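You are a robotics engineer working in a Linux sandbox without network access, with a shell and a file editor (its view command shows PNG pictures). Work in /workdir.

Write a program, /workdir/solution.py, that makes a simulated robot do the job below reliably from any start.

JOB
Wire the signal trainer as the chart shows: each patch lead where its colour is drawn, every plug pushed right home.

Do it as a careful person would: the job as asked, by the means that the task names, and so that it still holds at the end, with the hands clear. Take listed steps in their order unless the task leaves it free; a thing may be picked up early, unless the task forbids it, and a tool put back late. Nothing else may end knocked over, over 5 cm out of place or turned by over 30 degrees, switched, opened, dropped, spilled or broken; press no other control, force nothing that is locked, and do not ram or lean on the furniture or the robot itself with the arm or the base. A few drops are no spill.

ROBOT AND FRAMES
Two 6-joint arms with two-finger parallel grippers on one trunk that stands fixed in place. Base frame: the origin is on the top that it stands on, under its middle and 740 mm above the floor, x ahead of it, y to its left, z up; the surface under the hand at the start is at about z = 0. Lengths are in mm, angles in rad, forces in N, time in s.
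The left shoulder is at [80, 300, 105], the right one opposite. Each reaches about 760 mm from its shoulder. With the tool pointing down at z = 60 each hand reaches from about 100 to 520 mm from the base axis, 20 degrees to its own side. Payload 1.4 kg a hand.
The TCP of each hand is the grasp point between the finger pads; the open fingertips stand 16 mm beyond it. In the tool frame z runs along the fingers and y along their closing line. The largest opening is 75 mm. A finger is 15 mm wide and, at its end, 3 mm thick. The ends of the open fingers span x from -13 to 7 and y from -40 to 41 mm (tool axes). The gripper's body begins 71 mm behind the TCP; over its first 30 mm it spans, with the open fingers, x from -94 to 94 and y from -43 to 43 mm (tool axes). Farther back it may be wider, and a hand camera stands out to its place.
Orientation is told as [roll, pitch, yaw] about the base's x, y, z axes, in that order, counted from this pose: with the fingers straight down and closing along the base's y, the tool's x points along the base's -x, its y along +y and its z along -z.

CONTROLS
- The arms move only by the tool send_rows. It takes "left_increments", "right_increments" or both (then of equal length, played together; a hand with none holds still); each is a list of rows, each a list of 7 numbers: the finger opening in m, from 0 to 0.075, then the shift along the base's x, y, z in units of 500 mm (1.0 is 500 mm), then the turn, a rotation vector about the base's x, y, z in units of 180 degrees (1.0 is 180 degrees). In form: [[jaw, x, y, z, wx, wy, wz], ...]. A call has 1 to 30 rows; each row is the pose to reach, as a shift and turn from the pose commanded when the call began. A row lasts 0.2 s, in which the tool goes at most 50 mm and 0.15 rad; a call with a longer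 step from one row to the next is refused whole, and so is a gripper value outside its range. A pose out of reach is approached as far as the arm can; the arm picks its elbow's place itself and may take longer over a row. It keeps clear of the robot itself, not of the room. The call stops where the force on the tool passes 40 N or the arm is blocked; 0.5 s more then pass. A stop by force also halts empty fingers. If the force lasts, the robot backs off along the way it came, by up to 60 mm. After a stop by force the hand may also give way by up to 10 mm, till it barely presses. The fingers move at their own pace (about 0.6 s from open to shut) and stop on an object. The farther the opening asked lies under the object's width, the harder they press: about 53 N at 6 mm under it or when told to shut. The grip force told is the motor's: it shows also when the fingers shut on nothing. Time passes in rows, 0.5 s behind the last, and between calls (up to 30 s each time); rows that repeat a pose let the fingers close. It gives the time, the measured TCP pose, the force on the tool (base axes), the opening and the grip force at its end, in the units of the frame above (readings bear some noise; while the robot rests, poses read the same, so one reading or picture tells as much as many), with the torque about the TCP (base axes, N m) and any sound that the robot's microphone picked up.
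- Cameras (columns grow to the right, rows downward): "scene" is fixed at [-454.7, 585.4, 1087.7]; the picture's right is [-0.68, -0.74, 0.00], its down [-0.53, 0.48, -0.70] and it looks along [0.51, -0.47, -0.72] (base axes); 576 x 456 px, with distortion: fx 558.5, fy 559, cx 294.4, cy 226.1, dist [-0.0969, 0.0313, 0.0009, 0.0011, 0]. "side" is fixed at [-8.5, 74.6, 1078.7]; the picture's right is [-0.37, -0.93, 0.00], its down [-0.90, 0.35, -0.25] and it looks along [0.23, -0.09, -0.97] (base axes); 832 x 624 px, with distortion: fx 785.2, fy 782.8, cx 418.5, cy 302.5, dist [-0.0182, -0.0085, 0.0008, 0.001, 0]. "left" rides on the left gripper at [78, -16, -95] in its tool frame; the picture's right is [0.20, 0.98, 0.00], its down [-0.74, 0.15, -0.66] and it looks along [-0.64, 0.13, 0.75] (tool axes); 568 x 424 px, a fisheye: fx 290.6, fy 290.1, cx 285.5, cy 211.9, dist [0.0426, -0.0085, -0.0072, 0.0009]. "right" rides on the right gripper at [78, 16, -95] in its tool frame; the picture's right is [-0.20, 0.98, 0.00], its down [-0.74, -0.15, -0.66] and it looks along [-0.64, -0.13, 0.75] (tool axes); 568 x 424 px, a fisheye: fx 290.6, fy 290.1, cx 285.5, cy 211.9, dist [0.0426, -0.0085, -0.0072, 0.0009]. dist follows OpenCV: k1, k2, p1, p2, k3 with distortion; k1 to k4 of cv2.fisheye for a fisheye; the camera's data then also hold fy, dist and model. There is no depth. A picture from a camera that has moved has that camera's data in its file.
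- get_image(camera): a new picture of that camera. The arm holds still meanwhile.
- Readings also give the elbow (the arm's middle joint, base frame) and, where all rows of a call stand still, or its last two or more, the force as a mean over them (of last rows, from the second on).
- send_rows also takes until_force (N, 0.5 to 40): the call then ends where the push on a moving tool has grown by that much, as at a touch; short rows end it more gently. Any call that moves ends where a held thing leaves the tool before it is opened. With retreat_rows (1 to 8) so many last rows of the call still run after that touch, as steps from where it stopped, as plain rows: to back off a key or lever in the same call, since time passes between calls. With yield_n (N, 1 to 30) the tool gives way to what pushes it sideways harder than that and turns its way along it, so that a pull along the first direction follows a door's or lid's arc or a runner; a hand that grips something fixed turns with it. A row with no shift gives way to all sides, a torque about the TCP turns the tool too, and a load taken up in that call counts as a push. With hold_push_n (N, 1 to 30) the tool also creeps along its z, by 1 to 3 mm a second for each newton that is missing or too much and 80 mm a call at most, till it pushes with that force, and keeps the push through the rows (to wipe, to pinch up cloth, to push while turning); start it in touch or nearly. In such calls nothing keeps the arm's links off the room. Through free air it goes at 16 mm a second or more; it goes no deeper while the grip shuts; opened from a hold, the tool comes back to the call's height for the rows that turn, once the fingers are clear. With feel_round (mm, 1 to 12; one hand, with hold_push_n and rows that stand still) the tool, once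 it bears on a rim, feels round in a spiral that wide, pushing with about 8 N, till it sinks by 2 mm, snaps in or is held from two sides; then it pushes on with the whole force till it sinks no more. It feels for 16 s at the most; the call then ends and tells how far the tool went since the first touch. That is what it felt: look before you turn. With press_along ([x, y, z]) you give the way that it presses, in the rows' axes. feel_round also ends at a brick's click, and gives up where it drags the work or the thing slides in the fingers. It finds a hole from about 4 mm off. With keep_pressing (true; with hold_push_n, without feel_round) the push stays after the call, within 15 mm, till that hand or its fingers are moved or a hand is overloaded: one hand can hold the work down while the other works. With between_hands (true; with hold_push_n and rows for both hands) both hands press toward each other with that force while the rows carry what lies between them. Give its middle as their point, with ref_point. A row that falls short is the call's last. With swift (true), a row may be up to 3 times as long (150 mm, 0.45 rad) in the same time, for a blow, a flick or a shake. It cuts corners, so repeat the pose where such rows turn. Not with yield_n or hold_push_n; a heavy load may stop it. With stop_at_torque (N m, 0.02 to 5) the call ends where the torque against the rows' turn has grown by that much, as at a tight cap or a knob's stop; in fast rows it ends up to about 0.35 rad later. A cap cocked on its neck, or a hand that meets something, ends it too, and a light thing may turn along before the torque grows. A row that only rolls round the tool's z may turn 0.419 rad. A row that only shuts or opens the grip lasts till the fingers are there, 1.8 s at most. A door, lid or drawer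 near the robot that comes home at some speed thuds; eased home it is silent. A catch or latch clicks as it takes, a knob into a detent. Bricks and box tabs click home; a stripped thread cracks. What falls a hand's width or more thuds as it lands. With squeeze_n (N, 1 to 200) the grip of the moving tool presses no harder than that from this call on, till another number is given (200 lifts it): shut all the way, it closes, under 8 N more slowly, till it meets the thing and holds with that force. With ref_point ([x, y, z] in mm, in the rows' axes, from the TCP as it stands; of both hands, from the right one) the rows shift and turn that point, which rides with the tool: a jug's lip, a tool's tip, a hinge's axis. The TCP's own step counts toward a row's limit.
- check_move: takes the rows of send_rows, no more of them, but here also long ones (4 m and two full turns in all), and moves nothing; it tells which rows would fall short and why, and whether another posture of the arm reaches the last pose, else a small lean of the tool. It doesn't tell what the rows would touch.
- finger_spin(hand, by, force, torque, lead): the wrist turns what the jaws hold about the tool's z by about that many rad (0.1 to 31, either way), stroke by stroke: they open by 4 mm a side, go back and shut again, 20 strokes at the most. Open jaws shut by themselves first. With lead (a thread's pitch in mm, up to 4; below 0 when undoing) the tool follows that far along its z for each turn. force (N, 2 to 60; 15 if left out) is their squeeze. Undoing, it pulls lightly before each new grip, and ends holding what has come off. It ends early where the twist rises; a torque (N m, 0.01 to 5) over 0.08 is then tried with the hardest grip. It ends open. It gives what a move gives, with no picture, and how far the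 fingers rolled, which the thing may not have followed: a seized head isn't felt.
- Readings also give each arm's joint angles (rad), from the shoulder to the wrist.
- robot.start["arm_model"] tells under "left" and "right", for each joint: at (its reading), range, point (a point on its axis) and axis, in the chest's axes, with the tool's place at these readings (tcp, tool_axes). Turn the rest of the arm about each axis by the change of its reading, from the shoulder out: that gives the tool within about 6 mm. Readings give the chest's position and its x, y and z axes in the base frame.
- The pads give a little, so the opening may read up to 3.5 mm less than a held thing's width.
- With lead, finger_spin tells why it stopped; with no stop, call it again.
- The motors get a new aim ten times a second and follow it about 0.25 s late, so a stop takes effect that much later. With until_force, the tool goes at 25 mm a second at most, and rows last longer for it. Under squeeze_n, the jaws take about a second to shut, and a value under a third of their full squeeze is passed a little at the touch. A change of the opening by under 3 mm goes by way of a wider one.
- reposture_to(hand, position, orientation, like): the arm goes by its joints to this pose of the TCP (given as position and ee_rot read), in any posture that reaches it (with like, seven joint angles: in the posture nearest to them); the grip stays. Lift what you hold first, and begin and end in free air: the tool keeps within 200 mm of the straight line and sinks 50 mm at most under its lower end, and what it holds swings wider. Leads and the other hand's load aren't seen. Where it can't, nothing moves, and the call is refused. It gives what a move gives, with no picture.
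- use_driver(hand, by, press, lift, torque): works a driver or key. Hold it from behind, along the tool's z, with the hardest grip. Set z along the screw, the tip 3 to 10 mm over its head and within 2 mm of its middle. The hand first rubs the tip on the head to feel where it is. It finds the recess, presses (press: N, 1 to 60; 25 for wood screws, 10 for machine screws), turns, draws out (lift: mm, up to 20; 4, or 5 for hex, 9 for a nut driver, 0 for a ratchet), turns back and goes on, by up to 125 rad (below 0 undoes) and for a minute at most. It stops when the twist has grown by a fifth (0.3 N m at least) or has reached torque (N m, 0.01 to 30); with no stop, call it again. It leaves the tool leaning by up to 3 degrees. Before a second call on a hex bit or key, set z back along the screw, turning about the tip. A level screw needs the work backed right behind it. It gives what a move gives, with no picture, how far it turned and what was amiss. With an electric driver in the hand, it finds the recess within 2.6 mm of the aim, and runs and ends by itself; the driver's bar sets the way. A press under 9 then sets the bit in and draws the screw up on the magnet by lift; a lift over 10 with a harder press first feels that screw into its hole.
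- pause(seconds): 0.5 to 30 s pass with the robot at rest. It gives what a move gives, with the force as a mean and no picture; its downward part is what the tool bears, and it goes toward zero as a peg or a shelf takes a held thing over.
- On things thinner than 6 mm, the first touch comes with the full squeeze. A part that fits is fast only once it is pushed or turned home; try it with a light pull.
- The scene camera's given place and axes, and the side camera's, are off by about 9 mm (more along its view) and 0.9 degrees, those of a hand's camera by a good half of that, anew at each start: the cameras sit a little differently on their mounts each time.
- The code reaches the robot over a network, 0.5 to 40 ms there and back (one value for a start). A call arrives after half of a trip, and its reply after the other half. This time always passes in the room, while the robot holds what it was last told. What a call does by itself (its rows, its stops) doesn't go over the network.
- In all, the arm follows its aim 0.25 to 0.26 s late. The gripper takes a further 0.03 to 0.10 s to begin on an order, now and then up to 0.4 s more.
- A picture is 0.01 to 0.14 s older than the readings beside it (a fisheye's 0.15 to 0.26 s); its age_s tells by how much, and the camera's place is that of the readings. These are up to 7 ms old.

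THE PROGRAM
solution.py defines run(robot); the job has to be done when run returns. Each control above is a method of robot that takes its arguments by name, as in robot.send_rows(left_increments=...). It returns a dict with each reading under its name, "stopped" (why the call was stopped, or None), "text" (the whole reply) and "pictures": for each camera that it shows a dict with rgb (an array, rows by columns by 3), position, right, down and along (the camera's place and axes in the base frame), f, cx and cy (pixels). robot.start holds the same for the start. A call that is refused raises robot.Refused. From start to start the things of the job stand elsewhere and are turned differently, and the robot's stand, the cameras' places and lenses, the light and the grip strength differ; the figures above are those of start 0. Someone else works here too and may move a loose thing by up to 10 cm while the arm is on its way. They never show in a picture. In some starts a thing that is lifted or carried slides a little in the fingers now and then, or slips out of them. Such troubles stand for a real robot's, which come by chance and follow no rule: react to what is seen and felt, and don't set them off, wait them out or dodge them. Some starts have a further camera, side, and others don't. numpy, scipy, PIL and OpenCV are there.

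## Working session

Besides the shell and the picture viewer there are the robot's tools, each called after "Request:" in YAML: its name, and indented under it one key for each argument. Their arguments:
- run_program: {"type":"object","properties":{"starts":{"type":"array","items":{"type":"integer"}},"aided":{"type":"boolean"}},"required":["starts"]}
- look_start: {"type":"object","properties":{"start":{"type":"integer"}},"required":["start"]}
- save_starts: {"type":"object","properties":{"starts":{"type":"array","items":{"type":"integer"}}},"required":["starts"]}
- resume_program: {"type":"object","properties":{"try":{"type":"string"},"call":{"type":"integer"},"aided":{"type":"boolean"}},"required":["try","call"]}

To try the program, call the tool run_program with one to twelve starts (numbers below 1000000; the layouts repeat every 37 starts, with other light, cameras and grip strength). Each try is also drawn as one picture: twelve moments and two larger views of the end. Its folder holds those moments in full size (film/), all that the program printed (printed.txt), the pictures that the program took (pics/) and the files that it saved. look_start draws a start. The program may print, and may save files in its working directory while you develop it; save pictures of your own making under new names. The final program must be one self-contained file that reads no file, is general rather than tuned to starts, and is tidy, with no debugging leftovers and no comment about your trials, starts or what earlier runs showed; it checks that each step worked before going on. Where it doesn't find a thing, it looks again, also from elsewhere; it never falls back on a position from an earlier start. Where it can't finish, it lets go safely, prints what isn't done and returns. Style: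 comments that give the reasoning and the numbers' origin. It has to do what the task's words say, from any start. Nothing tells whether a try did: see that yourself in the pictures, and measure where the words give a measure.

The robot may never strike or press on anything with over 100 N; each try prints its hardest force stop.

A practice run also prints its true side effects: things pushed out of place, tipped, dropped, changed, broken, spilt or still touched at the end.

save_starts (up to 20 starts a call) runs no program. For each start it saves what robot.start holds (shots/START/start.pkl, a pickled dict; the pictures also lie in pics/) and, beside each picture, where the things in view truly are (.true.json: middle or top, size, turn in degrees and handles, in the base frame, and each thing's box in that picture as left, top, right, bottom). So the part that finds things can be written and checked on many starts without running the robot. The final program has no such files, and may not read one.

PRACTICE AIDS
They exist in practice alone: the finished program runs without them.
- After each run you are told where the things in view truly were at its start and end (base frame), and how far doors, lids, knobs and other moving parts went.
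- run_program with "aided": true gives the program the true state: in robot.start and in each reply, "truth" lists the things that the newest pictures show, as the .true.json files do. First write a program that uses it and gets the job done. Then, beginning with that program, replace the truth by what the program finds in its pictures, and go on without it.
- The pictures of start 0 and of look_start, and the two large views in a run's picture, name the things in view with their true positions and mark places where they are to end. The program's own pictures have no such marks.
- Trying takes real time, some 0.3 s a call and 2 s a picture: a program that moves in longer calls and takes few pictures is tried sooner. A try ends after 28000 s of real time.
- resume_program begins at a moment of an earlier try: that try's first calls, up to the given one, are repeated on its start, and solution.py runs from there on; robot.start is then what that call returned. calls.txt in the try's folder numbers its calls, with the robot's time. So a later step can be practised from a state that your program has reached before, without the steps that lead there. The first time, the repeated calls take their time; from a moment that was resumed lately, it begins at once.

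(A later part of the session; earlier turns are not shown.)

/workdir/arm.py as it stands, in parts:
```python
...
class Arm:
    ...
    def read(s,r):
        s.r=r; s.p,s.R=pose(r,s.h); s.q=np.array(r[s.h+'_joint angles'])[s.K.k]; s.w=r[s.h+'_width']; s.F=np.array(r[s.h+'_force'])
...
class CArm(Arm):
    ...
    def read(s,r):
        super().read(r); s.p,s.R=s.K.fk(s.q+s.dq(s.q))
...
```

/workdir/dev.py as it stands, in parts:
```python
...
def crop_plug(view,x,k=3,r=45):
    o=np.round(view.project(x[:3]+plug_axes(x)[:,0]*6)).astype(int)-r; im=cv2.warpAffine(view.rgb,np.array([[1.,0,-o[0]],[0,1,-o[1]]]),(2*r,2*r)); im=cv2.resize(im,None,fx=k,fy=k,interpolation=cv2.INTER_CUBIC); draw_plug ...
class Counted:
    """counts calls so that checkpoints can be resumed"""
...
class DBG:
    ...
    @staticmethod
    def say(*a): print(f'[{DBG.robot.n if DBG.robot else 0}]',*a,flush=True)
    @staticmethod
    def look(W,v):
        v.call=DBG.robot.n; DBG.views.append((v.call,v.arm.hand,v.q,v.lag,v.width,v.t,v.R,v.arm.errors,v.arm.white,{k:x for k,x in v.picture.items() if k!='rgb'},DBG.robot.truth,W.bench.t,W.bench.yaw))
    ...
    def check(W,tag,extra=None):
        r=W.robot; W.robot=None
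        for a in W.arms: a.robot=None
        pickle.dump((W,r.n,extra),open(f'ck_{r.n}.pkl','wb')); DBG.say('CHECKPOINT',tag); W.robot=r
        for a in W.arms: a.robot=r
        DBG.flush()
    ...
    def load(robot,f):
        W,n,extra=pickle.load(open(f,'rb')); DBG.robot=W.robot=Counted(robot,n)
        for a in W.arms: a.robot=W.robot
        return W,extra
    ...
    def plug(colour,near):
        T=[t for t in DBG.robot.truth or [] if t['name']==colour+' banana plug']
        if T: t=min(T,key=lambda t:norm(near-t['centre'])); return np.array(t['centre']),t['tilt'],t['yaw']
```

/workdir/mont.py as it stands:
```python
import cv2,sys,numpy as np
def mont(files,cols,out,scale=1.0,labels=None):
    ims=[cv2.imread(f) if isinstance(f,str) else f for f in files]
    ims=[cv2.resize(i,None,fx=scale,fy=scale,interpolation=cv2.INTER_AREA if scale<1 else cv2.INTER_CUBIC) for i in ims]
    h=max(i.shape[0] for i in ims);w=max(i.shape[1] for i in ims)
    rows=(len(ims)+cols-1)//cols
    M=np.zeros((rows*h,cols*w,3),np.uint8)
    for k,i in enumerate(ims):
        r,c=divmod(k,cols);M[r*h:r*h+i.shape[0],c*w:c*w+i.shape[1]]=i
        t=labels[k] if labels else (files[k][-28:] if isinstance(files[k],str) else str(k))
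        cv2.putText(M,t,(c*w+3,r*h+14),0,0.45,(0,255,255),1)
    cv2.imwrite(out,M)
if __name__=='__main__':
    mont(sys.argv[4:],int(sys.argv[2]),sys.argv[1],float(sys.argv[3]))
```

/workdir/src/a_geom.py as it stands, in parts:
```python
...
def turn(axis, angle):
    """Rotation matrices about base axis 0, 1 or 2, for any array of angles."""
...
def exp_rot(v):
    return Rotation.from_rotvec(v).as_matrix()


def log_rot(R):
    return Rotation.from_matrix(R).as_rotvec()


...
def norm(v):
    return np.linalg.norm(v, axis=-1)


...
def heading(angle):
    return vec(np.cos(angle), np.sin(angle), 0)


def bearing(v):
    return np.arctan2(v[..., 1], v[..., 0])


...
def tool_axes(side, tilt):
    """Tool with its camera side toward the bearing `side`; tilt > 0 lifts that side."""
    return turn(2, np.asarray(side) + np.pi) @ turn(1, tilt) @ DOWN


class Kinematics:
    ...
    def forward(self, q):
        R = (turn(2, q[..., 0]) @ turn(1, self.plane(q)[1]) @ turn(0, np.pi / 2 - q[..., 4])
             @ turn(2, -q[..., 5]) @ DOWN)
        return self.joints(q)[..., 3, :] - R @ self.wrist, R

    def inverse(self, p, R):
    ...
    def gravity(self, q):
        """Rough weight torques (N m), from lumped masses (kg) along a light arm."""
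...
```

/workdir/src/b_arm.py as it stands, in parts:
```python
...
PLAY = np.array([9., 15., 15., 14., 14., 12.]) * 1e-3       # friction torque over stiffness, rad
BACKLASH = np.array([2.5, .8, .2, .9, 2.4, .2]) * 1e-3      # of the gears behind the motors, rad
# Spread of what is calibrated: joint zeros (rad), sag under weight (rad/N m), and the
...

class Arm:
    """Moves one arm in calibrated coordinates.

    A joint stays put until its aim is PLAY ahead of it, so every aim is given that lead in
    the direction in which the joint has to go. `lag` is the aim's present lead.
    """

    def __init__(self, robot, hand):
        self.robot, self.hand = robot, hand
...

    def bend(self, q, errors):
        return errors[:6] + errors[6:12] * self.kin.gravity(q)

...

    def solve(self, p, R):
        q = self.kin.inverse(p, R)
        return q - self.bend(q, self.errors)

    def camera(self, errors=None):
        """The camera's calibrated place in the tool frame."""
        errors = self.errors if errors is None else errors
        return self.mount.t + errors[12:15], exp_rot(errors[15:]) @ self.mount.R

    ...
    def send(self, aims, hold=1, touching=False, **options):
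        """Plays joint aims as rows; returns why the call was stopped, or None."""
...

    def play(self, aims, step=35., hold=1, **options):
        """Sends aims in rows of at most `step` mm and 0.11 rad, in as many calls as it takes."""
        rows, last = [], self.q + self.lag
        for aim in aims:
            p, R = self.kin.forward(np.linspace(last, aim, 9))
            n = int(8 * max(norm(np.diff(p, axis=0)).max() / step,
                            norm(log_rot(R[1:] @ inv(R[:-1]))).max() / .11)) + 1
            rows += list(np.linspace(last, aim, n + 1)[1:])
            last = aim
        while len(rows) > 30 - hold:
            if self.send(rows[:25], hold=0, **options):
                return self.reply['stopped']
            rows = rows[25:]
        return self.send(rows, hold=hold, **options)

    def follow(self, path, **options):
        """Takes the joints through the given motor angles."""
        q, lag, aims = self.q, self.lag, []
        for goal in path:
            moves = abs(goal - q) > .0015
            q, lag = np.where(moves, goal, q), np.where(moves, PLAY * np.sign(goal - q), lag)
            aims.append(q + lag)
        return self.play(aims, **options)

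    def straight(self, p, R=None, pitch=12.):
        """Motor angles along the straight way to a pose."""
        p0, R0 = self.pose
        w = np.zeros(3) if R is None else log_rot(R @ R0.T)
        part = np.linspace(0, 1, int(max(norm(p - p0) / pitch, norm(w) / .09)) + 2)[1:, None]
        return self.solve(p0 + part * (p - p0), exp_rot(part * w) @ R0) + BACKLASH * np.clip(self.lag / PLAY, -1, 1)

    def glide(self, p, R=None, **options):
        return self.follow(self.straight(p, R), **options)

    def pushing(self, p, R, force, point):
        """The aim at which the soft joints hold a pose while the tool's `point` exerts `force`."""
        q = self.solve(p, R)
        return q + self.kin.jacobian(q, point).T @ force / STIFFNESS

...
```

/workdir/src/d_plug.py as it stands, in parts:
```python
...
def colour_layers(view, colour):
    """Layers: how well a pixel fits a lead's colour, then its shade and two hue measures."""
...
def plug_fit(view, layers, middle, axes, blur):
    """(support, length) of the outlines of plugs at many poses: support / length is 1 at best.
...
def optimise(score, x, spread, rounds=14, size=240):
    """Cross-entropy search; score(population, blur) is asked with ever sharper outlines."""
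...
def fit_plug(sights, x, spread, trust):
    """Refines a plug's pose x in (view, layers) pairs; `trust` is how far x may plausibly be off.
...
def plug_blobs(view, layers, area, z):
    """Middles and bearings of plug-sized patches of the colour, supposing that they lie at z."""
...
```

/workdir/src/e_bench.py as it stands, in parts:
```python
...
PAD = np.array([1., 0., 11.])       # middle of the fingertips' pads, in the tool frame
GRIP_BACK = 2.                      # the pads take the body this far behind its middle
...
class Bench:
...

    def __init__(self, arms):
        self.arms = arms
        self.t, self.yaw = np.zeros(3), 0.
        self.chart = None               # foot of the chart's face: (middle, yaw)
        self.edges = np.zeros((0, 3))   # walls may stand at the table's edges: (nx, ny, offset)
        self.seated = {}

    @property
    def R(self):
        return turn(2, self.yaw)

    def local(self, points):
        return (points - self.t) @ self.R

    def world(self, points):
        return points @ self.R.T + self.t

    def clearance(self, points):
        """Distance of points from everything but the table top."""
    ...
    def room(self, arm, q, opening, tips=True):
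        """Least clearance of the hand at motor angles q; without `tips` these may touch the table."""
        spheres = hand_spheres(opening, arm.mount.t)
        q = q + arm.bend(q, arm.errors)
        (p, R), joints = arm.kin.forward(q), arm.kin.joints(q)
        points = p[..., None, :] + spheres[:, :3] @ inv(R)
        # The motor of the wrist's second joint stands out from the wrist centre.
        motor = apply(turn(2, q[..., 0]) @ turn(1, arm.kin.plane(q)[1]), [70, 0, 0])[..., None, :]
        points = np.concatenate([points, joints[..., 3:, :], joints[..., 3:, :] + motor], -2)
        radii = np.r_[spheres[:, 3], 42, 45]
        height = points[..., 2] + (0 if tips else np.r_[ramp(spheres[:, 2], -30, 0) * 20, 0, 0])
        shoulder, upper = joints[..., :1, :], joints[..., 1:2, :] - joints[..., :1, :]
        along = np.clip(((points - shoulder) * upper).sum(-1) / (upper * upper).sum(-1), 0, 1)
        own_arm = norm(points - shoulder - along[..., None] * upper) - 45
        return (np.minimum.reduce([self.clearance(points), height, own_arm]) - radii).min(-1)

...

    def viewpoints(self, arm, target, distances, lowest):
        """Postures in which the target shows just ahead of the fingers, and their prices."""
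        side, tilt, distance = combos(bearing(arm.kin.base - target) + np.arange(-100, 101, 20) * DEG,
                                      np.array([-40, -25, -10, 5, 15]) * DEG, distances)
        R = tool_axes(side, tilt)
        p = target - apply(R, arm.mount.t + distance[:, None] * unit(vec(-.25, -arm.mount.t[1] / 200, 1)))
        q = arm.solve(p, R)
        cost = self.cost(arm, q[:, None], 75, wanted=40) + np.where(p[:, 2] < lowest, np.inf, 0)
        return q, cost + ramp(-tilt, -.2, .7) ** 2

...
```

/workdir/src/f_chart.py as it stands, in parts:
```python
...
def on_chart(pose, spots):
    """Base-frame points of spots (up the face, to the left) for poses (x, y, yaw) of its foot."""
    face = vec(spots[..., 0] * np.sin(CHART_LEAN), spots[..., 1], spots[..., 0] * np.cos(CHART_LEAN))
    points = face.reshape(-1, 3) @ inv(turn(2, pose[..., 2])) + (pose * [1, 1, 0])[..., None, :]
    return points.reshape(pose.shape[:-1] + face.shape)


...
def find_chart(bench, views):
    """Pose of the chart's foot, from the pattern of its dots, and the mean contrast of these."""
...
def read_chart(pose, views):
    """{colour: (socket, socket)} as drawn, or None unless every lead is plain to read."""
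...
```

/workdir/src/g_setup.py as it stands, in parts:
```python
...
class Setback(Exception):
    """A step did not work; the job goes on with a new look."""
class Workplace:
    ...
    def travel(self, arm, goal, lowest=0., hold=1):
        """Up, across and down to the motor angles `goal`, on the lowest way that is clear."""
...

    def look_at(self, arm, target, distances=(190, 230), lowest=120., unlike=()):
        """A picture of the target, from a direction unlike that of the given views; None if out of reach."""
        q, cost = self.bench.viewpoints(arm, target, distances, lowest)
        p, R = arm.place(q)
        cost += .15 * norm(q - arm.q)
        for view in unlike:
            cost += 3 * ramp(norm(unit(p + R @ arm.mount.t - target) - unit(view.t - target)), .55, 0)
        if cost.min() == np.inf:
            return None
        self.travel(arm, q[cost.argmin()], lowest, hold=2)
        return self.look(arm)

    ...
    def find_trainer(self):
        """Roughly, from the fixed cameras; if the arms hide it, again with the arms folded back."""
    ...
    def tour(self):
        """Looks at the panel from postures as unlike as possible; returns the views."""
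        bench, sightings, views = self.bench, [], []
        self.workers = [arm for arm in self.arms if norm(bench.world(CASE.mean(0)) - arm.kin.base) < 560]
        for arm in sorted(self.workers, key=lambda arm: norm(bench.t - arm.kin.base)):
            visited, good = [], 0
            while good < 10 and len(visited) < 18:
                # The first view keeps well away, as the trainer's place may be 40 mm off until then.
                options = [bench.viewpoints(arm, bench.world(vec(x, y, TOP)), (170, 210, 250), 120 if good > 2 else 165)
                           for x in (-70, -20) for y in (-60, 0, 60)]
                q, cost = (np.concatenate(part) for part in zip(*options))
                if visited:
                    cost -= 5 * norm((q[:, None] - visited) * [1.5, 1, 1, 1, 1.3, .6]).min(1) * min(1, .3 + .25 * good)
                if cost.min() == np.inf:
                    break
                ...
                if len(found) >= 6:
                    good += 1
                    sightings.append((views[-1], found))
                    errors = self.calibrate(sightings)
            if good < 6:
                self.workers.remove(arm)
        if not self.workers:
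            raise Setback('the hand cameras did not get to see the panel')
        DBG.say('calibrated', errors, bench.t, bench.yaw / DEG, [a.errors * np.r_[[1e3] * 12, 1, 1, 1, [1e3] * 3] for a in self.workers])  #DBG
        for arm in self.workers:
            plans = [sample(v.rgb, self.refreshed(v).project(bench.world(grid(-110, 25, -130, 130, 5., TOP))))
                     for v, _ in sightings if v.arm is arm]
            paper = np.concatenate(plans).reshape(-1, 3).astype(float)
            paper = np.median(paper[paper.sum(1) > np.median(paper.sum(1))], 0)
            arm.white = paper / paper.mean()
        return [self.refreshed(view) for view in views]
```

```bash
cd /workdir; python3 - <<'E'
s=open('src/b_arm.py').read()
a=s.index('BACKLASH = np'); b=s.index('class Arm')
s=s[:a]+'''# What is calibrated, as (usual value, spread): joint zeros (rad), sag under weight (rad/N m),
# backlash of the gears (rad), the camera's shift (mm) and turn (rad) on its mount, and the
# lean of the arm's base (rad).
USUAL, SPREAD = np.array(
    [(0, .015), (0, .01), (0, .01), (0, .035), (0, .035), (0, .035)]
    + [(0, 1e-9), (.0005, .001), (.0005, .001), (.004, .004), (0, .003), (0, 1e-9)]
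    + [(.0025, .002), (.0005, .001), (.0005, .001), (.0005, .001), (.001, .002), (.001, .002)]
    + [(0, 5)] * 3 + [(0, .007)] * 3 + [(0, .006)] * 2).T


'''+s[b:]
a=s.index('    def bend('); b=s.index('    @property')
s=s[:a]+'''    def bend(self, q, lag=0., errors=None):
        """True joint angles less the motors' angles."""
        errors = self.errors if errors is None else errors
        return errors[:6] + errors[6:12] * self.kin.gravity(q) - errors[12:18] * np.clip(lag / PLAY, -1, 1)

    def place(self, q, lag=0., errors=None):
        """Where the tool truly is at the motor angles q."""
        errors = self.errors if errors is None else errors
        p, R = self.kin.forward(q + self.bend(q, lag, errors))
        lean = exp_rot(np.r_[errors[24:], 0])
        return (p - self.kin.base) @ lean.T + self.kin.base, lean @ R

'''+s[b:]
s=s.replace('''    def solve(self, p, R):
        q = self.kin.inverse(p, R)
        return q - self.bend(q, self.errors)''','''    def solve(self, p, R, lag=0.):
        lean = exp_rot(np.r_[self.errors[24:], 0])
        q = self.kin.inverse((p - self.kin.base) @ lean + self.kin.base, lean.T @ R)
        return q - self.bend(q - self.errors[:6], lag)''')
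s=s.replace("errors[12:15], exp_rot(errors[15:])","errors[18:21], exp_rot(errors[21:24])")
s=s.replace("@ R0) + BACKLASH * np.clip(self.lag / PLAY, -1, 1)","@ R0, self.lag)")
a=s.index('    def play('); b=s.index('    def follow(')
s=s[:a]+'''    def play(self, aims, step=35., hold=1, **options):
        """Sends aims in rows of at most `step` mm and 0.11 rad, in as many calls as it takes."""
        for _ in range(12):
            rows, last = [], self.q + self.lag
            for aim in aims:
                p, R = self.kin.forward(np.linspace(last, aim, 9))
                n = int(8 * max(norm(np.diff(p, axis=0)).max() / step,
                                norm(log_rot(R[1:] @ inv(R[:-1]))).max() / .11)) + 1
                rows += list(np.linspace(last, aim, n + 1)[1:])
                last = aim
            if len(rows) + hold <= 30:
                return self.send(rows, hold=hold, **options)
            if self.send(rows[:25], hold=0, **options):
                return self.reply['stopped']
            aims = rows[25:]
        return 'the arm does not follow'

'''+s[b:]
open('src/b_arm.py','w').write(s)
s=open('src/e_bench.py').read()
s=s.replace("q = q + arm.bend(q, arm.errors)","q = q + arm.bend(q)")
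s=s.replace('''    def viewpoints(self, arm, target, distances, lowest):''','''    def viewpoints(self, arm, target, distances, lowest, tilts=(-40, -25, -10, 5, 15)):''')
s=s.replace("np.array([-40, -25, -10, 5, 15]) * DEG, distances)","np.array(tilts) * DEG, distances)")
s=s.replace("cost = self.cost(arm, q[:, None], 75, wanted=40)","cost = self.cost(arm, q[:, None], arm.jaw, wanted=40)")
open('src/e_bench.py','w').write(s)
s=open('src/g_setup.py').read()
s=s.replace('''    def look_at(self, arm, target, distances=(190, 230), lowest=120., unlike=()):
        """A picture of the target, from a direction unlike that of the given views; None if out of reach."""
        q, cost = self.bench.viewpoints(arm, target, distances, lowest)
        p, R = arm.place(q)
        cost += .15 * norm(q - arm.q)''','''    def look_at(self, arm, target, distances=(190, 230), lowest=120., unlike=(), near=None, **options):
        """A picture of the target from a direction unlike that of the given views, in a posture
        near the given one; None if it is out of reach."""
        q, cost = self.bench.viewpoints(arm, target, distances, lowest, **options)
        p, R = arm.place(q)
        cost += .15 * norm(q - arm.q) if near is None else .6 * norm(q - near)''')
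s=s.replace("            visited, good = [], 0\n","            visited, good, arm.jaw = [], 0, 4.     # shut fingers hide least\n")
s=s.replace("np.r_[[1e3] * 12, 1, 1, 1, [1e3] * 3]","np.r_[[1e3] * 18, 1, 1, 1, [1e3] * 5]")
s+='''
    def study_chart(self, views):
        """Finds and reads the chart; looks at it from further sides until it is plain."""
        bench, frontal = self.bench, []
        for attempt in range(8):
            pose, contrast = find_chart(bench, views + frontal)
            if contrast > .22:          # a true fit gives 0.3 or more, others stay under 0.15
                bench.chart = pose * [1, 1, 0], pose[2]
                self.wiring = read_chart(pose, views + frontal) if frontal else None
                DBG.say('chart', bench.local(bench.chart[0]), (pose[2] - bench.yaw) / DEG, contrast, self.wiring)  #DBG
                if self.wiring:
                    return
            else:
                pose = bench.world(vec(100, 0, 0)) + UP * bench.yaw
            target = on_chart(pose, np.array([170., (0, 80, -80)[attempt % 3]]))
            view = self.look_at(self.active or self.workers[0], target, (260, 300, 340), 150,
                                unlike=frontal, tilts=(-75, -60, -45))
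            frontal += [view] if view else []
        raise Setback('the chart could not be read')
'''
open('src/g_setup.py','w').write(s)
s=open('dev.py').read()
s=s.replace("""print(f'[{DBG.robot.n if DBG.robot else 0}]',*a,flush=True)""","""print(f'[{DBG.robot.n if DBG.robot else 0}]',*[round(float(x),2) if isinstance(x,(float,np.floating)) else x for x in a],file=open('log.txt','a'),flush=True)""")
open('dev.py','w').write(s)
E
cat > src/h_job.py <<'E'


# ---------------------------------------------------------------- the job

OPEN = 28.          # finger opening around a plug: 8 mm to spare a side, clear of the next plug


def held_plug(grip):
    """Middle and axes, in the tool frame, of a plug held at grip = (x, y, z, slant)."""
    return grip[..., :3], turn(1, grip[..., 3] - np.pi / 2)


def held_tip(grip):
    middle, axes = held_plug(grip)
    return middle + TIP * axes[..., 0]


def usual_grip(slant):
    return np.r_[PAD + GRIP_BACK * vec(np.sin(slant), 0, np.cos(slant)), slant]


class Job(Workplace):

    def plugs_in(self, view, colour, area):
        """(quality, pose) of the plugs of a colour that lie on the table in this view."""
        layers, found = colour_layers(view, colour), []
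        layers[..., 0] *= view.sight
        for middle, angle in plug_blobs(view, layers, area, 6.):
            if self.bench.clearance(middle) < 0:
                continue
            fits = [fit_plug([(view, layers)], np.r_[middle, angle + flip, 0, 0], [3, 3, 1, .2, .01, .01],
                             np.array([9, 9, 2, 1, .02, .02])) for flip in (0, np.pi)]
            pose, quality = max(fits, key=lambda fit: fit[1][0])
            found.append((quality[0], pose))
        return found

    def inspect(self, arm, colour, grip, doubt):
        """Looks at the held plug, whose slant may be `doubt` off; returns (view, grip, quality)."""
        view = self.look(arm)
        lens, layers = view.at(*arm.camera()), colour_layers(view, colour)

        def fit(x, blur):
            axis = vec(np.sin(x[..., 3]), 0, np.cos(x[..., 3]))
            return plug_fit(lens, layers, x[..., :3] + GRIP_BACK * axis, held_plug(x)[1], blur)
        pivot = np.r_[grip[:3] - GRIP_BACK * held_plug(grip)[1][:, 0], grip[3]]
        trust = np.array([2.5, 1., 2.5, doubt])

        def score(x, blur):
            support, length = fit(x, blur)
            return support - .2 * length - 2 * (((x - pivot) / trust) ** 2).sum(-1)
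        x = optimise(score, pivot, trust * 1.3, size=400)
        support, length = fit(x[None], 1.5)
        grip = np.r_[x[:3] + GRIP_BACK * held_plug(x)[1][:, 0], x[3]]
        DBG.held(arm, view, colour, grip, support[0] / length[0])  #DBG
        return view, grip, support[0] / length[0]

    def take(self, arm, p, R):
        arm.jaw = OPEN
        self.travel(arm, arm.solve(p + 30 * UP, R))
        arm.glide(p + 9 * UP, R)
        arm.glide(p - 7 * UP, R, step=5)
        DBG.say('down', arm.pose[0] - p, arm.force)  #DBG
        arm.grip(0., squeeze_n=7)
        DBG.say('gripped', arm.pose[0] - p, arm.width, arm.reply[arm.hand + '_finger_force'])  #DBG
        arm.glide(p + 35 * UP, R, hold=2)

    def pivot(self, arm, grip, goal, point, push, side, tilts):
        axis = held_plug(grip)[1][:, 0]
        centre = PAD + (grip[:3] - PAD) - ((grip[:3] - PAD) @ axis) * axis
        lever = (held_tip(grip) - centre) @ axis

        def pose(part):
            slant, R = grip[3] + part * (goal - grip[3]), tool_axes(side, tilts[0] + part * (tilts[1] - tilts[0]))
            tip = centre + lever * vec(np.sin(slant), 0, np.cos(slant))
            return point - 1.5 * push - R @ tip, R, tip
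        p, R, _ = pose(0)
        self.travel(arm, arm.solve(p - 15 * push + 5 * UP, R))
        arm.glide(p - 4 * push, R)
        force = 1.5
        steps = int(abs(goal - grip[3]) / (12 * DEG)) + 1
        for part in np.r_[np.arange(1, steps + 1) / steps, 1, 1]:
            p, R, tip = pose(part)
            q = arm.solve(p, R)
            arm.play([arm.pushing(p, R, force * push, tip) + PLAY * np.clip((q - arm.q) / .006, -1, 1)], step=6, touching=True)
            short = (p + R @ centre - arm.pose[0] - arm.pose[1] @ centre)
            DBG.say('pivot', round(part, 2), 'force', force, 'short', short @ push, short[2], arm.width, arm.force)  #DBG
            force = np.clip(force + .35 * short @ push, 0, 12)
            if part == 1 and short @ push < 1.5:
                break
        arm.play([arm.q], touching=True)
        arm.glide(arm.pose[0] - 15 * push + 5 * UP)
        return np.r_[centre + (lever - TIP) * vec(np.sin(goal), 0, np.cos(goal)), goal]
E
cat >> dev.py <<'E'
def _held(arm,view,colour,grip,q):
    p,R=arm.pose; m,A=held_plug(grip); u=R@A[:,0]; t=DBG.plug(colour,p)
    DBG.say('held',colour,grip[:3],round(grip[3]/DEG,1),'q',q,'w',arm.width,'tilt',round(np.degrees(np.arccos(-u[2])),1),'truth',*(['tilt',t[1],'d',p+R@m+4.5*u-t[0]] if t else []))
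    x=np.r_[p+R@m,0,0,0]; Aw=R@A; x[3]=bearing(Aw[:,0]); x[4]=-np.arcsin(Aw[2,0]); Y=(turn(2,x[3])@turn(1,x[4])).T@Aw; x[5]=np.arctan2(Y[2,1],Y[1,1])
    cv2.imwrite(f'held_{DBG.robot.n:03d}.png',crop_plug(view,x,3,55))
DBG.held=staticmethod(_held)
E
cat > solution.py <<'E'
import sys
sys.path.insert(0,'/workdir')
from dev import *
def run(robot):
    DBG.robot=robot=Counted(robot); W=Job(robot); W.find_trainer()
    views=W.tour(); W.study_chart(views)
    DBG.check(W,'tour',views)
E
```

```text
(no output)
```

Request:
run_program:
  starts: [0,3]
  aided: true

```text
start 0: the program ran to its end; ended at 124 s after 45 calls; force stops 0; side effects: none; picture: runs/014_start0/film.png
truly, at the start (base frame, mm): red patch lead middle [176.0, 173.0, 3.0]; red banana plug middle [140.0, 76.0, 6.0], turned -105.0 degrees; red banana plug middle [179.0, 69.0, 6.0], turned -107.0 degrees; green patch lead middle [174.0, -263.0, 3.0]; green banana plug middle [128.0, -171.0, 6.0], turned -65.0 degrees; green banana plug middle [166.0, -160.0, 6.0], turned -74.0 degrees; yellow patch lead middle [316.0, 271.0, 3.0]; yellow banana plug middle [323.0, 168.0, 6.0], turned -59.0 degrees; yellow banana plug middle [362.0, 178.0, 6.0], turned -78.0 degrees; white patch lead middle [393.0, -386.0, 4.0]; white banana plug middle [339.0, -294.0, 6.0], turned -90.0 degrees; white banana plug middle [378.0, -286.0, 6.0], turned 125.0 degrees; blue patch lead middle [456.0, 305.0, 3.0]; blue banana plug middle [407.0, 214.0, 6.0], turned -110.0 degrees; blue banana plug middle [445.0, 202.0, 6.0], turned -102.0 degrees; black patch lead middle [447.0, -365.0, 4.0]
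truly, at the end (base frame, mm): red patch lead middle [176.0, 173.0, 3.0]; red banana plug middle [140.0, 76.0, 6.0], turned -105.0 degrees; red banana plug middle [179.0, 69.0, 6.0], turned -107.0 degrees; green patch lead middle [174.0, -263.0, 3.0]; green banana plug middle [128.0, -171.0, 6.0], turned -65.0 degrees; green banana plug middle [166.0, -160.0, 6.0], turned -74.0 degrees; yellow patch lead middle [316.0, 271.0, 3.0]; yellow banana plug middle [323.0, 168.0, 6.0], turned -59.0 degrees; yellow banana plug middle [362.0, 178.0, 6.0], turned -78.0 degrees; white patch lead middle [393.0, -386.0, 4.0]; white banana plug middle [339.0, -294.0, 6.0], turned -90.0 degrees; white banana plug middle [378.0, -286.0, 6.0], turned 125.0 degrees; blue patch lead middle [456.0, 305.0, 3.0]; blue banana plug middle [407.0, 214.0, 6.0], turned -110.0 degrees; blue banana plug middle [445.0, 202.0, 6.0], turned -102.0 degrees; black patch lead middle [447.0, -365.0, 4.0]

start 3: the program ran to its end; ended at 73 s after 25 calls; force stops 0; side effects: none; picture: runs/014_start3/film.png
truly, at the start (base frame, mm): red patch lead middle [169.0, -90.0, 3.0]; red banana plug middle [130.0, -186.0, 6.0], turned -107.0 degrees; red banana plug middle [169.0, -194.0, 6.0], turned -109.0 degrees; green patch lead middle [144.0, -611.0, 3.0]; green banana plug middle [88.0, -524.0, 6.0], turned -59.0 degrees; green banana plug middle [125.0, -509.0, 6.0], turned -68.0 degrees; yellow patch lead middle [287.0, -18.0, 3.0]; yellow banana plug middle [257.0, -117.0, 6.0], turned -80.0 degrees; yellow banana plug middle [297.0, -121.0, 6.0], turned -99.0 degrees; white patch lead middle [263.0, -662.0, 3.0]; white banana plug middle [257.0, -558.0, 6.0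], turned -89.0 degrees; white banana plug middle [297.0, -564.0, 6.0], turned -98.0 degrees; blue patch lead middle [368.0, -24.0, 3.0]; blue banana plug middle [338.0, -123.0, 6.0], turned -99.0 degrees; blue banana plug middle [378.0, -127.0, 6.0], turned -91.0 degrees; black patch lead middle [424.0, -678.0, 3.0]
truly, at the end (base frame, mm): red patch lead middle [169.0, -90.0, 3.0]; red banana plug middle [130.0, -186.0, 6.0], turned -107.0 degrees; red banana plug middle [169.0, -194.0, 6.0], turned -109.0 degrees; green patch lead middle [144.0, -611.0, 3.0]; green banana plug middle [88.0, -524.0, 6.0], turned -59.0 degrees; green banana plug middle [125.0, -509.0, 6.0], turned -68.0 degrees; yellow patch lead middle [287.0, -18.0, 3.0]; yellow banana plug middle [257.0, -117.0, 6.0], turned -80.0 degrees; yellow banana plug middle [297.0, -121.0, 6.0], turned -99.0 degrees; white patch lead middle [263.0, -662.0, 3.0]; white banana plug middle [257.0, -558.0, 6.0], turned -89.0 degrees; white banana plug middle [297.0, -564.0, 6.0], turned -98.0 degrees; blue patch lead middle [368.0, -24.0, 3.0]; blue banana plug middle [338.0, -123.0, 6.0], turned -99.0 degrees; blue banana plug middle [378.0, -127.0, 6.0], turned -91.0 degrees; black patch lead middle [424.0, -678.0, 3.0]
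```

```bash
cd /workdir; grep -hv travel runs/014*/log.txt | cut -c1-320 | grep -v 'tour [lr]'; cat > t9.py <<'E'
from dev import *
ims=[]
for s in(0,3):
    W,n,views=pickle.load(open(glob.glob(f'runs/014_start{s}/ck_*.pkl')[0],'rb'))
    T={(t['name'],tuple(t['centre'])):t for c in('side','scene') for t in json.load(open(f'shots/{s}/pics/000_{c}.true.json'))['things'] if 'plug' in t['name']}
    t0=time.time()
    for col in HUES:
        F=[(q,x,v) for v in views for q,x in W.plugs_in(v,col,(20,600,W.bench.t[1]-450,W.bench.t[1]+450))]; F.sort(key=lambda f:-f[0]); G=[]
        for f in F:
            for g in G:
                if norm(g[0][1][:3]-f[1][:3])<15: g.append(f); break
            else: G.append([f])
        for g in G[:4]:
            q,x,v=g[0]; c=x[:3]+4.5*heading(x[3]); tr=[np.array(t['centre']) for t in T.values() if col in t['name']]
            print(s,col,len(g),round(q,2),c,round(x[3]/DEG),'sd',np.std([f[1][:2] for f in g],0),'err',min([c-t for t in tr],key=norm) if tr else '')
        ims+=[crop_plug(g[0][2],g[0][1],3,30) for g in G[:3]]
    print(time.time()-t0)
mont(ims,9,'v/a.png')
E
python3 t9.py
```

```text
[43] calibrated [0.3 0.5 0.4 0.6 0.5 0.5 0.7 0.6 0.6 0.3 0.6 0.9 0.7 1.1 0.4 0.4 0.8 0.3 0.6 1.3] [370.1 -49.9   0. ] -0.68 [array([-26.7,   0. , -10.4, -55.1, -18. ,  29.9,   0. ,   0.4,   0.1,   3.3,  -0.2,  -0. ,   3.9,   0.7,   0.1,   0.7,   1.3,   2. ,   1.2,  -3. ,  -2.2,  -5.7,  -3.6,
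         1.9,   5.8,  -5.9]), array([ -5.7,  -2.9,  -1.7, -14.7,  42.7,  21.1,  -0. ,   0.2,   0.5,   1.8,   0.1,   0. ,   2.4,   1.2,  -0.2,   0.1,   1.4,   1.8,  -5.9,   4. ,   4.1,  -2.8,   1.3,
        -0.3,   0.5,   0.7])]
[43] chart [121.5  58.2   0. ] 0.18 0.36 None
[45] chart [121.4  58.7   0. ] 0.05 0.38 {'red': (0, 10), 'yellow': (3, 8), 'blue': (6, 9), 'green': (2, 11), 'white': (5, 12), 'black': (7, 13)}
[45] CHECKPOINT tour
[23] calibrated [0.4 0.4 0.5 0.9 0.8 1.  0.5 0.5 0.5 0.8] [ 368.6 -360.8    0. ] 1.39 [array([-0. , -1.1,  0.6, -5.3, 24.8, 21.7, -0. ,  0.8,  0.3,  3.4,  0.1,  0. ,  4.3,  0.6, -0.3,  0.7,  2.3,  0.6, -0.9,  4.9,  4.3, -0.3, -0.8, -0.3,  2.9, -2.7])]
[23] chart [75.4 45.   0. ] 0.94 0.33 None
[25] chart [74.7 45.3  0. ] 1.01 0.35 {'red': (0, 10), 'yellow': (3, 8), 'blue': (6, 9), 'green': (2, 11), 'white': (5, 12), 'black': (7, 13)}
[25] CHECKPOINT tour
0 red 3 0.55 [148.3  73.    4.9] 258 sd [2.2 2.4] err [ 8.3 -3.  -1.1]
0 red 3 0.44 [188.7  66.    5.8] 258 sd [2.6 2.8] err [ 9.7 -3.  -0.2]
0 red 1 0.26 [ 256.3 -204.6    6. ] 245 sd [0. 0.] err [  77.3 -273.6    0. ]
0 red 1 0.25 [ 308.3 -203.7    6. ] 306 sd [0. 0.] err [ 129.3 -272.7   -0. ]
0 yellow 7 0.72 [335.8 162.5   5.8] 285 sd [1.5 3.8] err [12.8 -5.5 -0.2]
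0 yellow 7 0.68 [374.9 172.4   5.5] 284 sd [1.2 2.5] err [12.9 -5.6 -0.5]
0 yellow 3 0.33 [ 434.  -111.3    6.1] 324 sd [4.5 6.1] err [  72.  -289.3    0.1]
0 yellow 1 0.33 [296.8 145.7   6.3] 241 sd [0. 0.] err [-26.2 -22.3   0.3]
0 blue 7 0.73 [457.3 198.5   5.7] 251 sd [1.2 1.9] err [12.3 -3.5 -0.3]
0 blue 7 0.64 [421.8 209.    5.4] 254 sd [1.  1.5] err [14.8 -5.  -0.6]
0 blue 1 0.29 [238.  -35.3   6. ] 338 sd [0. 0.] err [-169.  -249.3   -0. ]
0 blue 1 0.27 [196.5 -84.2   6.2] 51 sd [0. 0.] err [-210.5 -298.2    0.2]
0 green 8 0.7 [ 169.6 -166.1    6. ] 106 sd [2.3 2.8] err [ 3.6 -6.1 -0. ]
0 green 4 0.68 [ 131.  -174.5    5.9] 105 sd [0.8 1.2] err [ 3.  -3.5 -0.1]
0 white 7 0.69 [ 344.4 -302.2    5.8] 107 sd [1.4 1.3] err [ 5.4 -8.2 -0.2]
0 white 7 0.64 [ 383.9 -294.4    5.9] 108 sd [1.2 0.9] err [ 5.9 -8.4 -0.1]
0 white 1 0.41 [224.1 -61.    6. ] 216 sd [0. 0.] err [-114.9  233.    -0. ]
0 white 1 0.31 [435.3 -36.8   5.5] 60 sd [0. 0.] err [ 57.3 249.2  -0.5]
0 black 5 0.67 [ 441.7 -276.3    5.1] 81 sd [1.3 1.2] err 
0 black 5 0.64 [ 480.9 -271.7    4.8] 84 sd [1.7 1.2] err 
0 black 1 0.43 [223.9 392.6   6.3] -159 sd [0. 0.] err 
0 black 1 0.39 [334.6 392.4   6.7] -119 sd [0. 0.] err 
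14.126257181167603
3 red 3 0.52 [ 127.  -185.6    5.6] 256 sd [0.2 2.9] err [-3.   0.4 -0.4]
3 red 3 0.51 [ 167.  -193.6    5.5] 257 sd [0.7 2.6] err [-2.   0.4 -0.5]
3 red 1 0.42 [521.  -85.    5.6] 277 sd [0. 0.] err [352.  109.   -0.4]
3 red 1 0.36 [ 228.5 -486.2    6.4] 13 sd [0. 0.] err [  59.5 -292.2    0.4]
3 yellow 2 0.82 [ 298.4 -120.     6.2] 262 sd [0.3 2.2] err [1.4 1.  0.2]
3 yellow 2 0.61 [ 257.  -119.     5.2] 265 sd [1.  4.1] err [-0.  -2.  -0.8]
3 yellow 1 0.35 [ 347.8 -201.3    6.2] 15 sd [0. 0.] err [ 50.8 -80.3   0.2]
3 yellow 1 0.34 [ 228.4 -486.1    6.3] 12 sd [0. 0.] err [ -28.6 -369.1    0.3]
3 blue 1 0.84 [ 379.9 -127.8    5.5] 265 sd [0. 0.] err [ 1.9 -0.8 -0.5]
3 blue 2 0.82 [ 340.  -122.4    5.7] 264 sd [0.6 2.6] err [ 2.   0.6 -0.3]
3 blue 1 0.32 [ 218.4 -433.9    6.1] 81 sd [0. 0.] err [-119.6 -310.9    0.1]
3 blue 1 0.29 [ 224.3 -358.6    6.2] 345 sd [0. 0.] err [-113.7 -235.6    0.2]
3 green 3 0.66 [ 123.1 -513.     6. ] 113 sd [2.9 1.3] err [-1.9 -4.  -0. ]
3 green 3 0.65 [  85.2 -528.2    5.7] 112 sd [3.6 1.1] err [-2.8 -4.2 -0.3]
3 white 3 0.84 [ 293.5 -565.7    7.5] 82 sd [2.6 1.7] err [-3.5 -1.7  1.5]
3 white 3 0.83 [ 258.5 -562.     5.2] 81 sd [2.2 5.2] err [ 1.5 -4.  -0.8]
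3 white 1 0.32 [ 588.6 -524.9    5.9] 262 sd [0. 0.] err [291.6  39.1  -0.1]
3 black 4 0.69 [ 396.9 -580.4    5.5] 91 sd [1.6 0.9] err 
3 black 3 0.65 [ 436.8 -579.3    5.4] 91 sd [1.9 3.4] err 
3 black 1 0.42 [  64.9 -468.6    5.5] 255 sd [0. 0.] err 
3 black 2 0.37 [ 372.5 -511.2    5.7] 32 sd [1.1 5.6] err 
6.821360111236572
```

View /workdir/v/a.png

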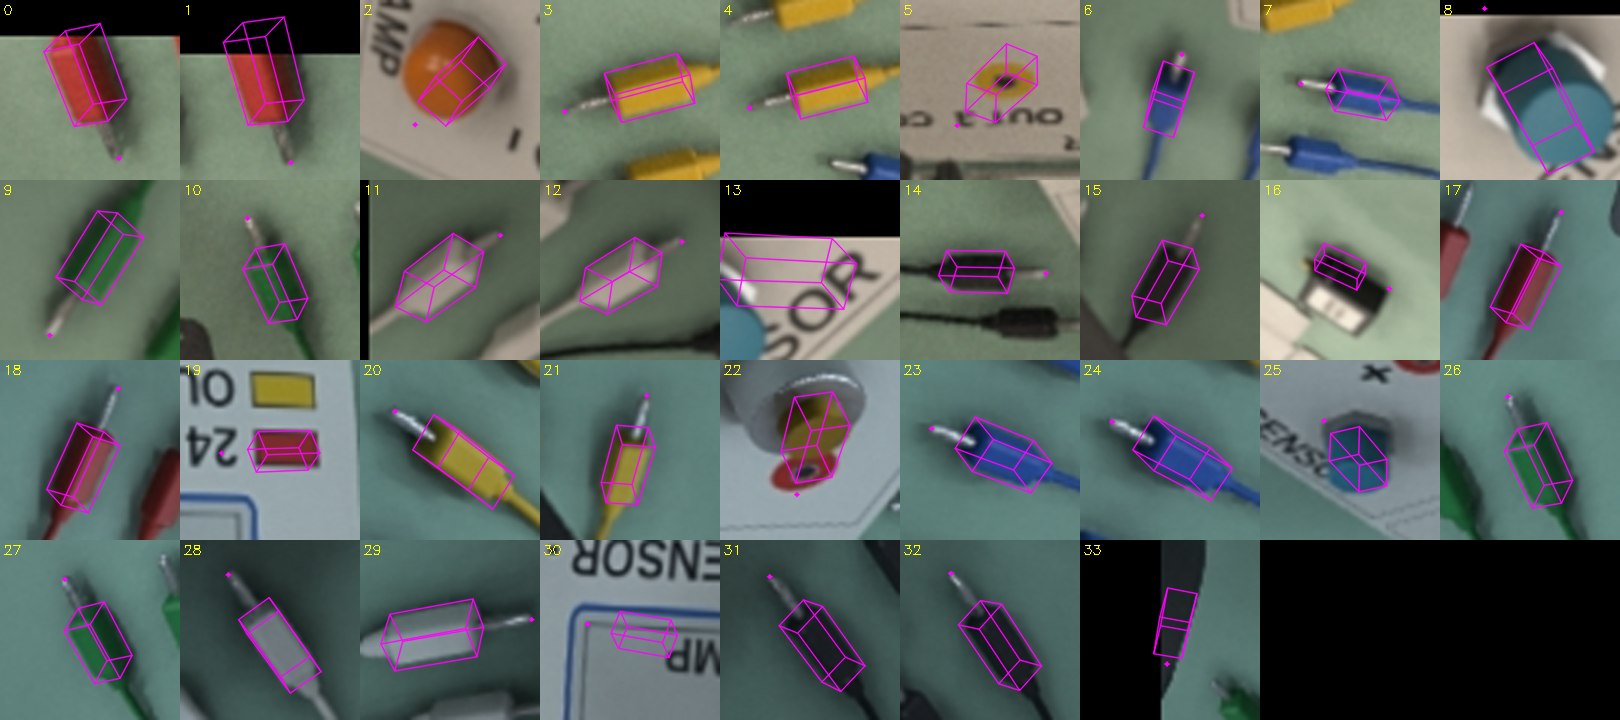

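```bash
cd /workdir; ls; wc -l src/*.py dev.py build.py solution.py; cat solution.py; cat build.py; cat dev.py
```

```text
__pycache__
arm.py
ba.py
build.py
dev.py
lastpics.sh
lib.py
mont.py
panel.py
pics
runs
shots
solution.py
src
start0
t1.py
t10.py
t2.py
t3.py
t4.py
t5.py
t6.py
t7.py
t8.py
t9.py
v
  214 src/a_geom.py
  140 src/b_arm.py
  101 src/c_panel.py
  128 src/d_plug.py
  180 src/e_bench.py
   72 src/f_chart.py
  183 src/g_setup.py
   92 src/h_job.py
   59 dev.py
    3 build.py
    7 solution.py
 1179 total
import sys
sys.path.insert(0,'/workdir')
from dev import *
def run(robot):
    DBG.robot=robot=Counted(robot); W=Job(robot); W.find_trainer()
    views=W.tour(); W.study_chart(views)
    DBG.check(W,'tour',views)
import glob,sys
def source(): return ''.join(open(f).read() for f in sorted(glob.glob('/workdir/src/*.py')))
if __name__=='__main__': open('/workdir/solution.py','w').write(source())
import glob,pickle,os,json,time
for _f in sorted(glob.glob('/workdir/src/*.py')): exec(compile(open(_f).read(),_f,'exec'))
np.set_printoptions(precision=1,suppress=True,linewidth=170)
from mont import mont
class Fake:
    def __init__(s,start): s.start=start
def draw_plug(im,view,x,k=1,o=(0,0),col=(255,0,255)):
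    A=plug_axes(x); P=lambda p:tuple(np.round(((view.project(x[:3]+A@np.array(p,float))-o+.5)*k-.5)*16).astype(int).tolist())
    for a in(-1,1):
        for b in(-1,1):
            for p,q in(((-13,6*a,6*b),(13,6*a,6*b)),((13*a,-6,6*b),(13*a,6,6*b)),((13*a,6*b,-6),(13*a,6*b,6))): cv2.line(im,P(p),P(q),col,1,cv2.LINE_AA,4)
    cv2.circle(im,P((TIP,0,0)),32,col,-1,cv2.LINE_AA,4)
def crop_plug(view,x,k=3,r=45):
    o=np.round(view.project(x[:3]+plug_axes(x)[:,0]*6)).astype(int)-r; im=cv2.warpAffine(view.rgb,np.array([[1.,0,-o[0]],[0,1,-o[1]]]),(2*r,2*r)); im=cv2.resize(im,None,fx=k,fy=k,interpolation=cv2.INTER_CUBIC); draw_plug(im,view,x,k,o); return im[...,::-1]
class Counted:
    """counts calls so that checkpoints can be resumed"""
    def __init__(s,robot,n=0): s._r=robot; s.n=n; s.start=robot.start; s.Refused=robot.Refused; s.truth=None; s.t=0
    def __getattr__(s,k):
        f=getattr(s._r,k)
        def g(**kw):
            s.n+=1; r=f(**kw)
            if 'truth' in r and r['truth']: s.truth=r['truth']
            s.t=r.get('time',s.t)
            if r.get('stopped'): DBG.say('   STOP',r['stopped'][:100])
            for key in r:
                if 'sound' in key or 'heard' in key or 'reach' in key: DBG.say('   ',key,r[key])
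            return r
        return g
class DBG:
    robot=None; views=[]
    @staticmethod
    def say(*a): print(f'[{DBG.robot.n if DBG.robot else 0}]',*[round(float(x),2) if isinstance(x,(float,np.floating)) else x for x in a],file=open('log.txt','a'),flush=True)
    @staticmethod
    def look(W,v):
        v.call=DBG.robot.n; DBG.views.append((v.call,v.arm.hand,v.q,v.lag,v.width,v.t,v.R,v.arm.errors,v.arm.white,{k:x for k,x in v.picture.items() if k!='rgb'},DBG.robot.truth,W.bench.t,W.bench.yaw))
    @staticmethod
    def flush(): pickle.dump(DBG.views,open('views.pkl','wb'))
    @staticmethod
    def check(W,tag,extra=None):
        r=W.robot; W.robot=None
        for a in W.arms: a.robot=None
        pickle.dump((W,r.n,extra),open(f'ck_{r.n}.pkl','wb')); DBG.say('CHECKPOINT',tag); W.robot=r
        for a in W.arms: a.robot=r
        DBG.flush()
    @staticmethod
    def load(robot,f):
        W,n,extra=pickle.load(open(f,'rb')); DBG.robot=W.robot=Counted(robot,n)
        for a in W.arms: a.robot=W.robot
        return W,extra
    @staticmethod
    def plug(colour,near):
        T=[t for t in DBG.robot.truth or [] if t['name']==colour+' banana plug']
        if T: t=min(T,key=lambda t:norm(near-t['centre'])); return np.array(t['centre']),t['tilt'],t['yaw']
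def _held(arm,view,colour,grip,q):
    p,R=arm.pose; m,A=held_plug(grip); u=R@A[:,0]; t=DBG.plug(colour,p)
    DBG.say('held',colour,grip[:3],round(grip[3]/DEG,1),'q',q,'w',arm.width,'tilt',round(np.degrees(np.arccos(-u[2])),1),'truth',*(['tilt',t[1],'d',p+R@m+4.5*u-t[0]] if t else []))
    x=np.r_[p+R@m,0,0,0]; Aw=R@A; x[3]=bearing(Aw[:,0]); x[4]=-np.arcsin(Aw[2,0]); Y=(turn(2,x[3])@turn(1,x[4])).T@Aw; x[5]=np.arctan2(Y[2,1],Y[1,1])
    cv2.imwrite(f'held_{DBG.robot.n:03d}.png',crop_plug(view,x,3,55))
DBG.held=staticmethod(_held)
```

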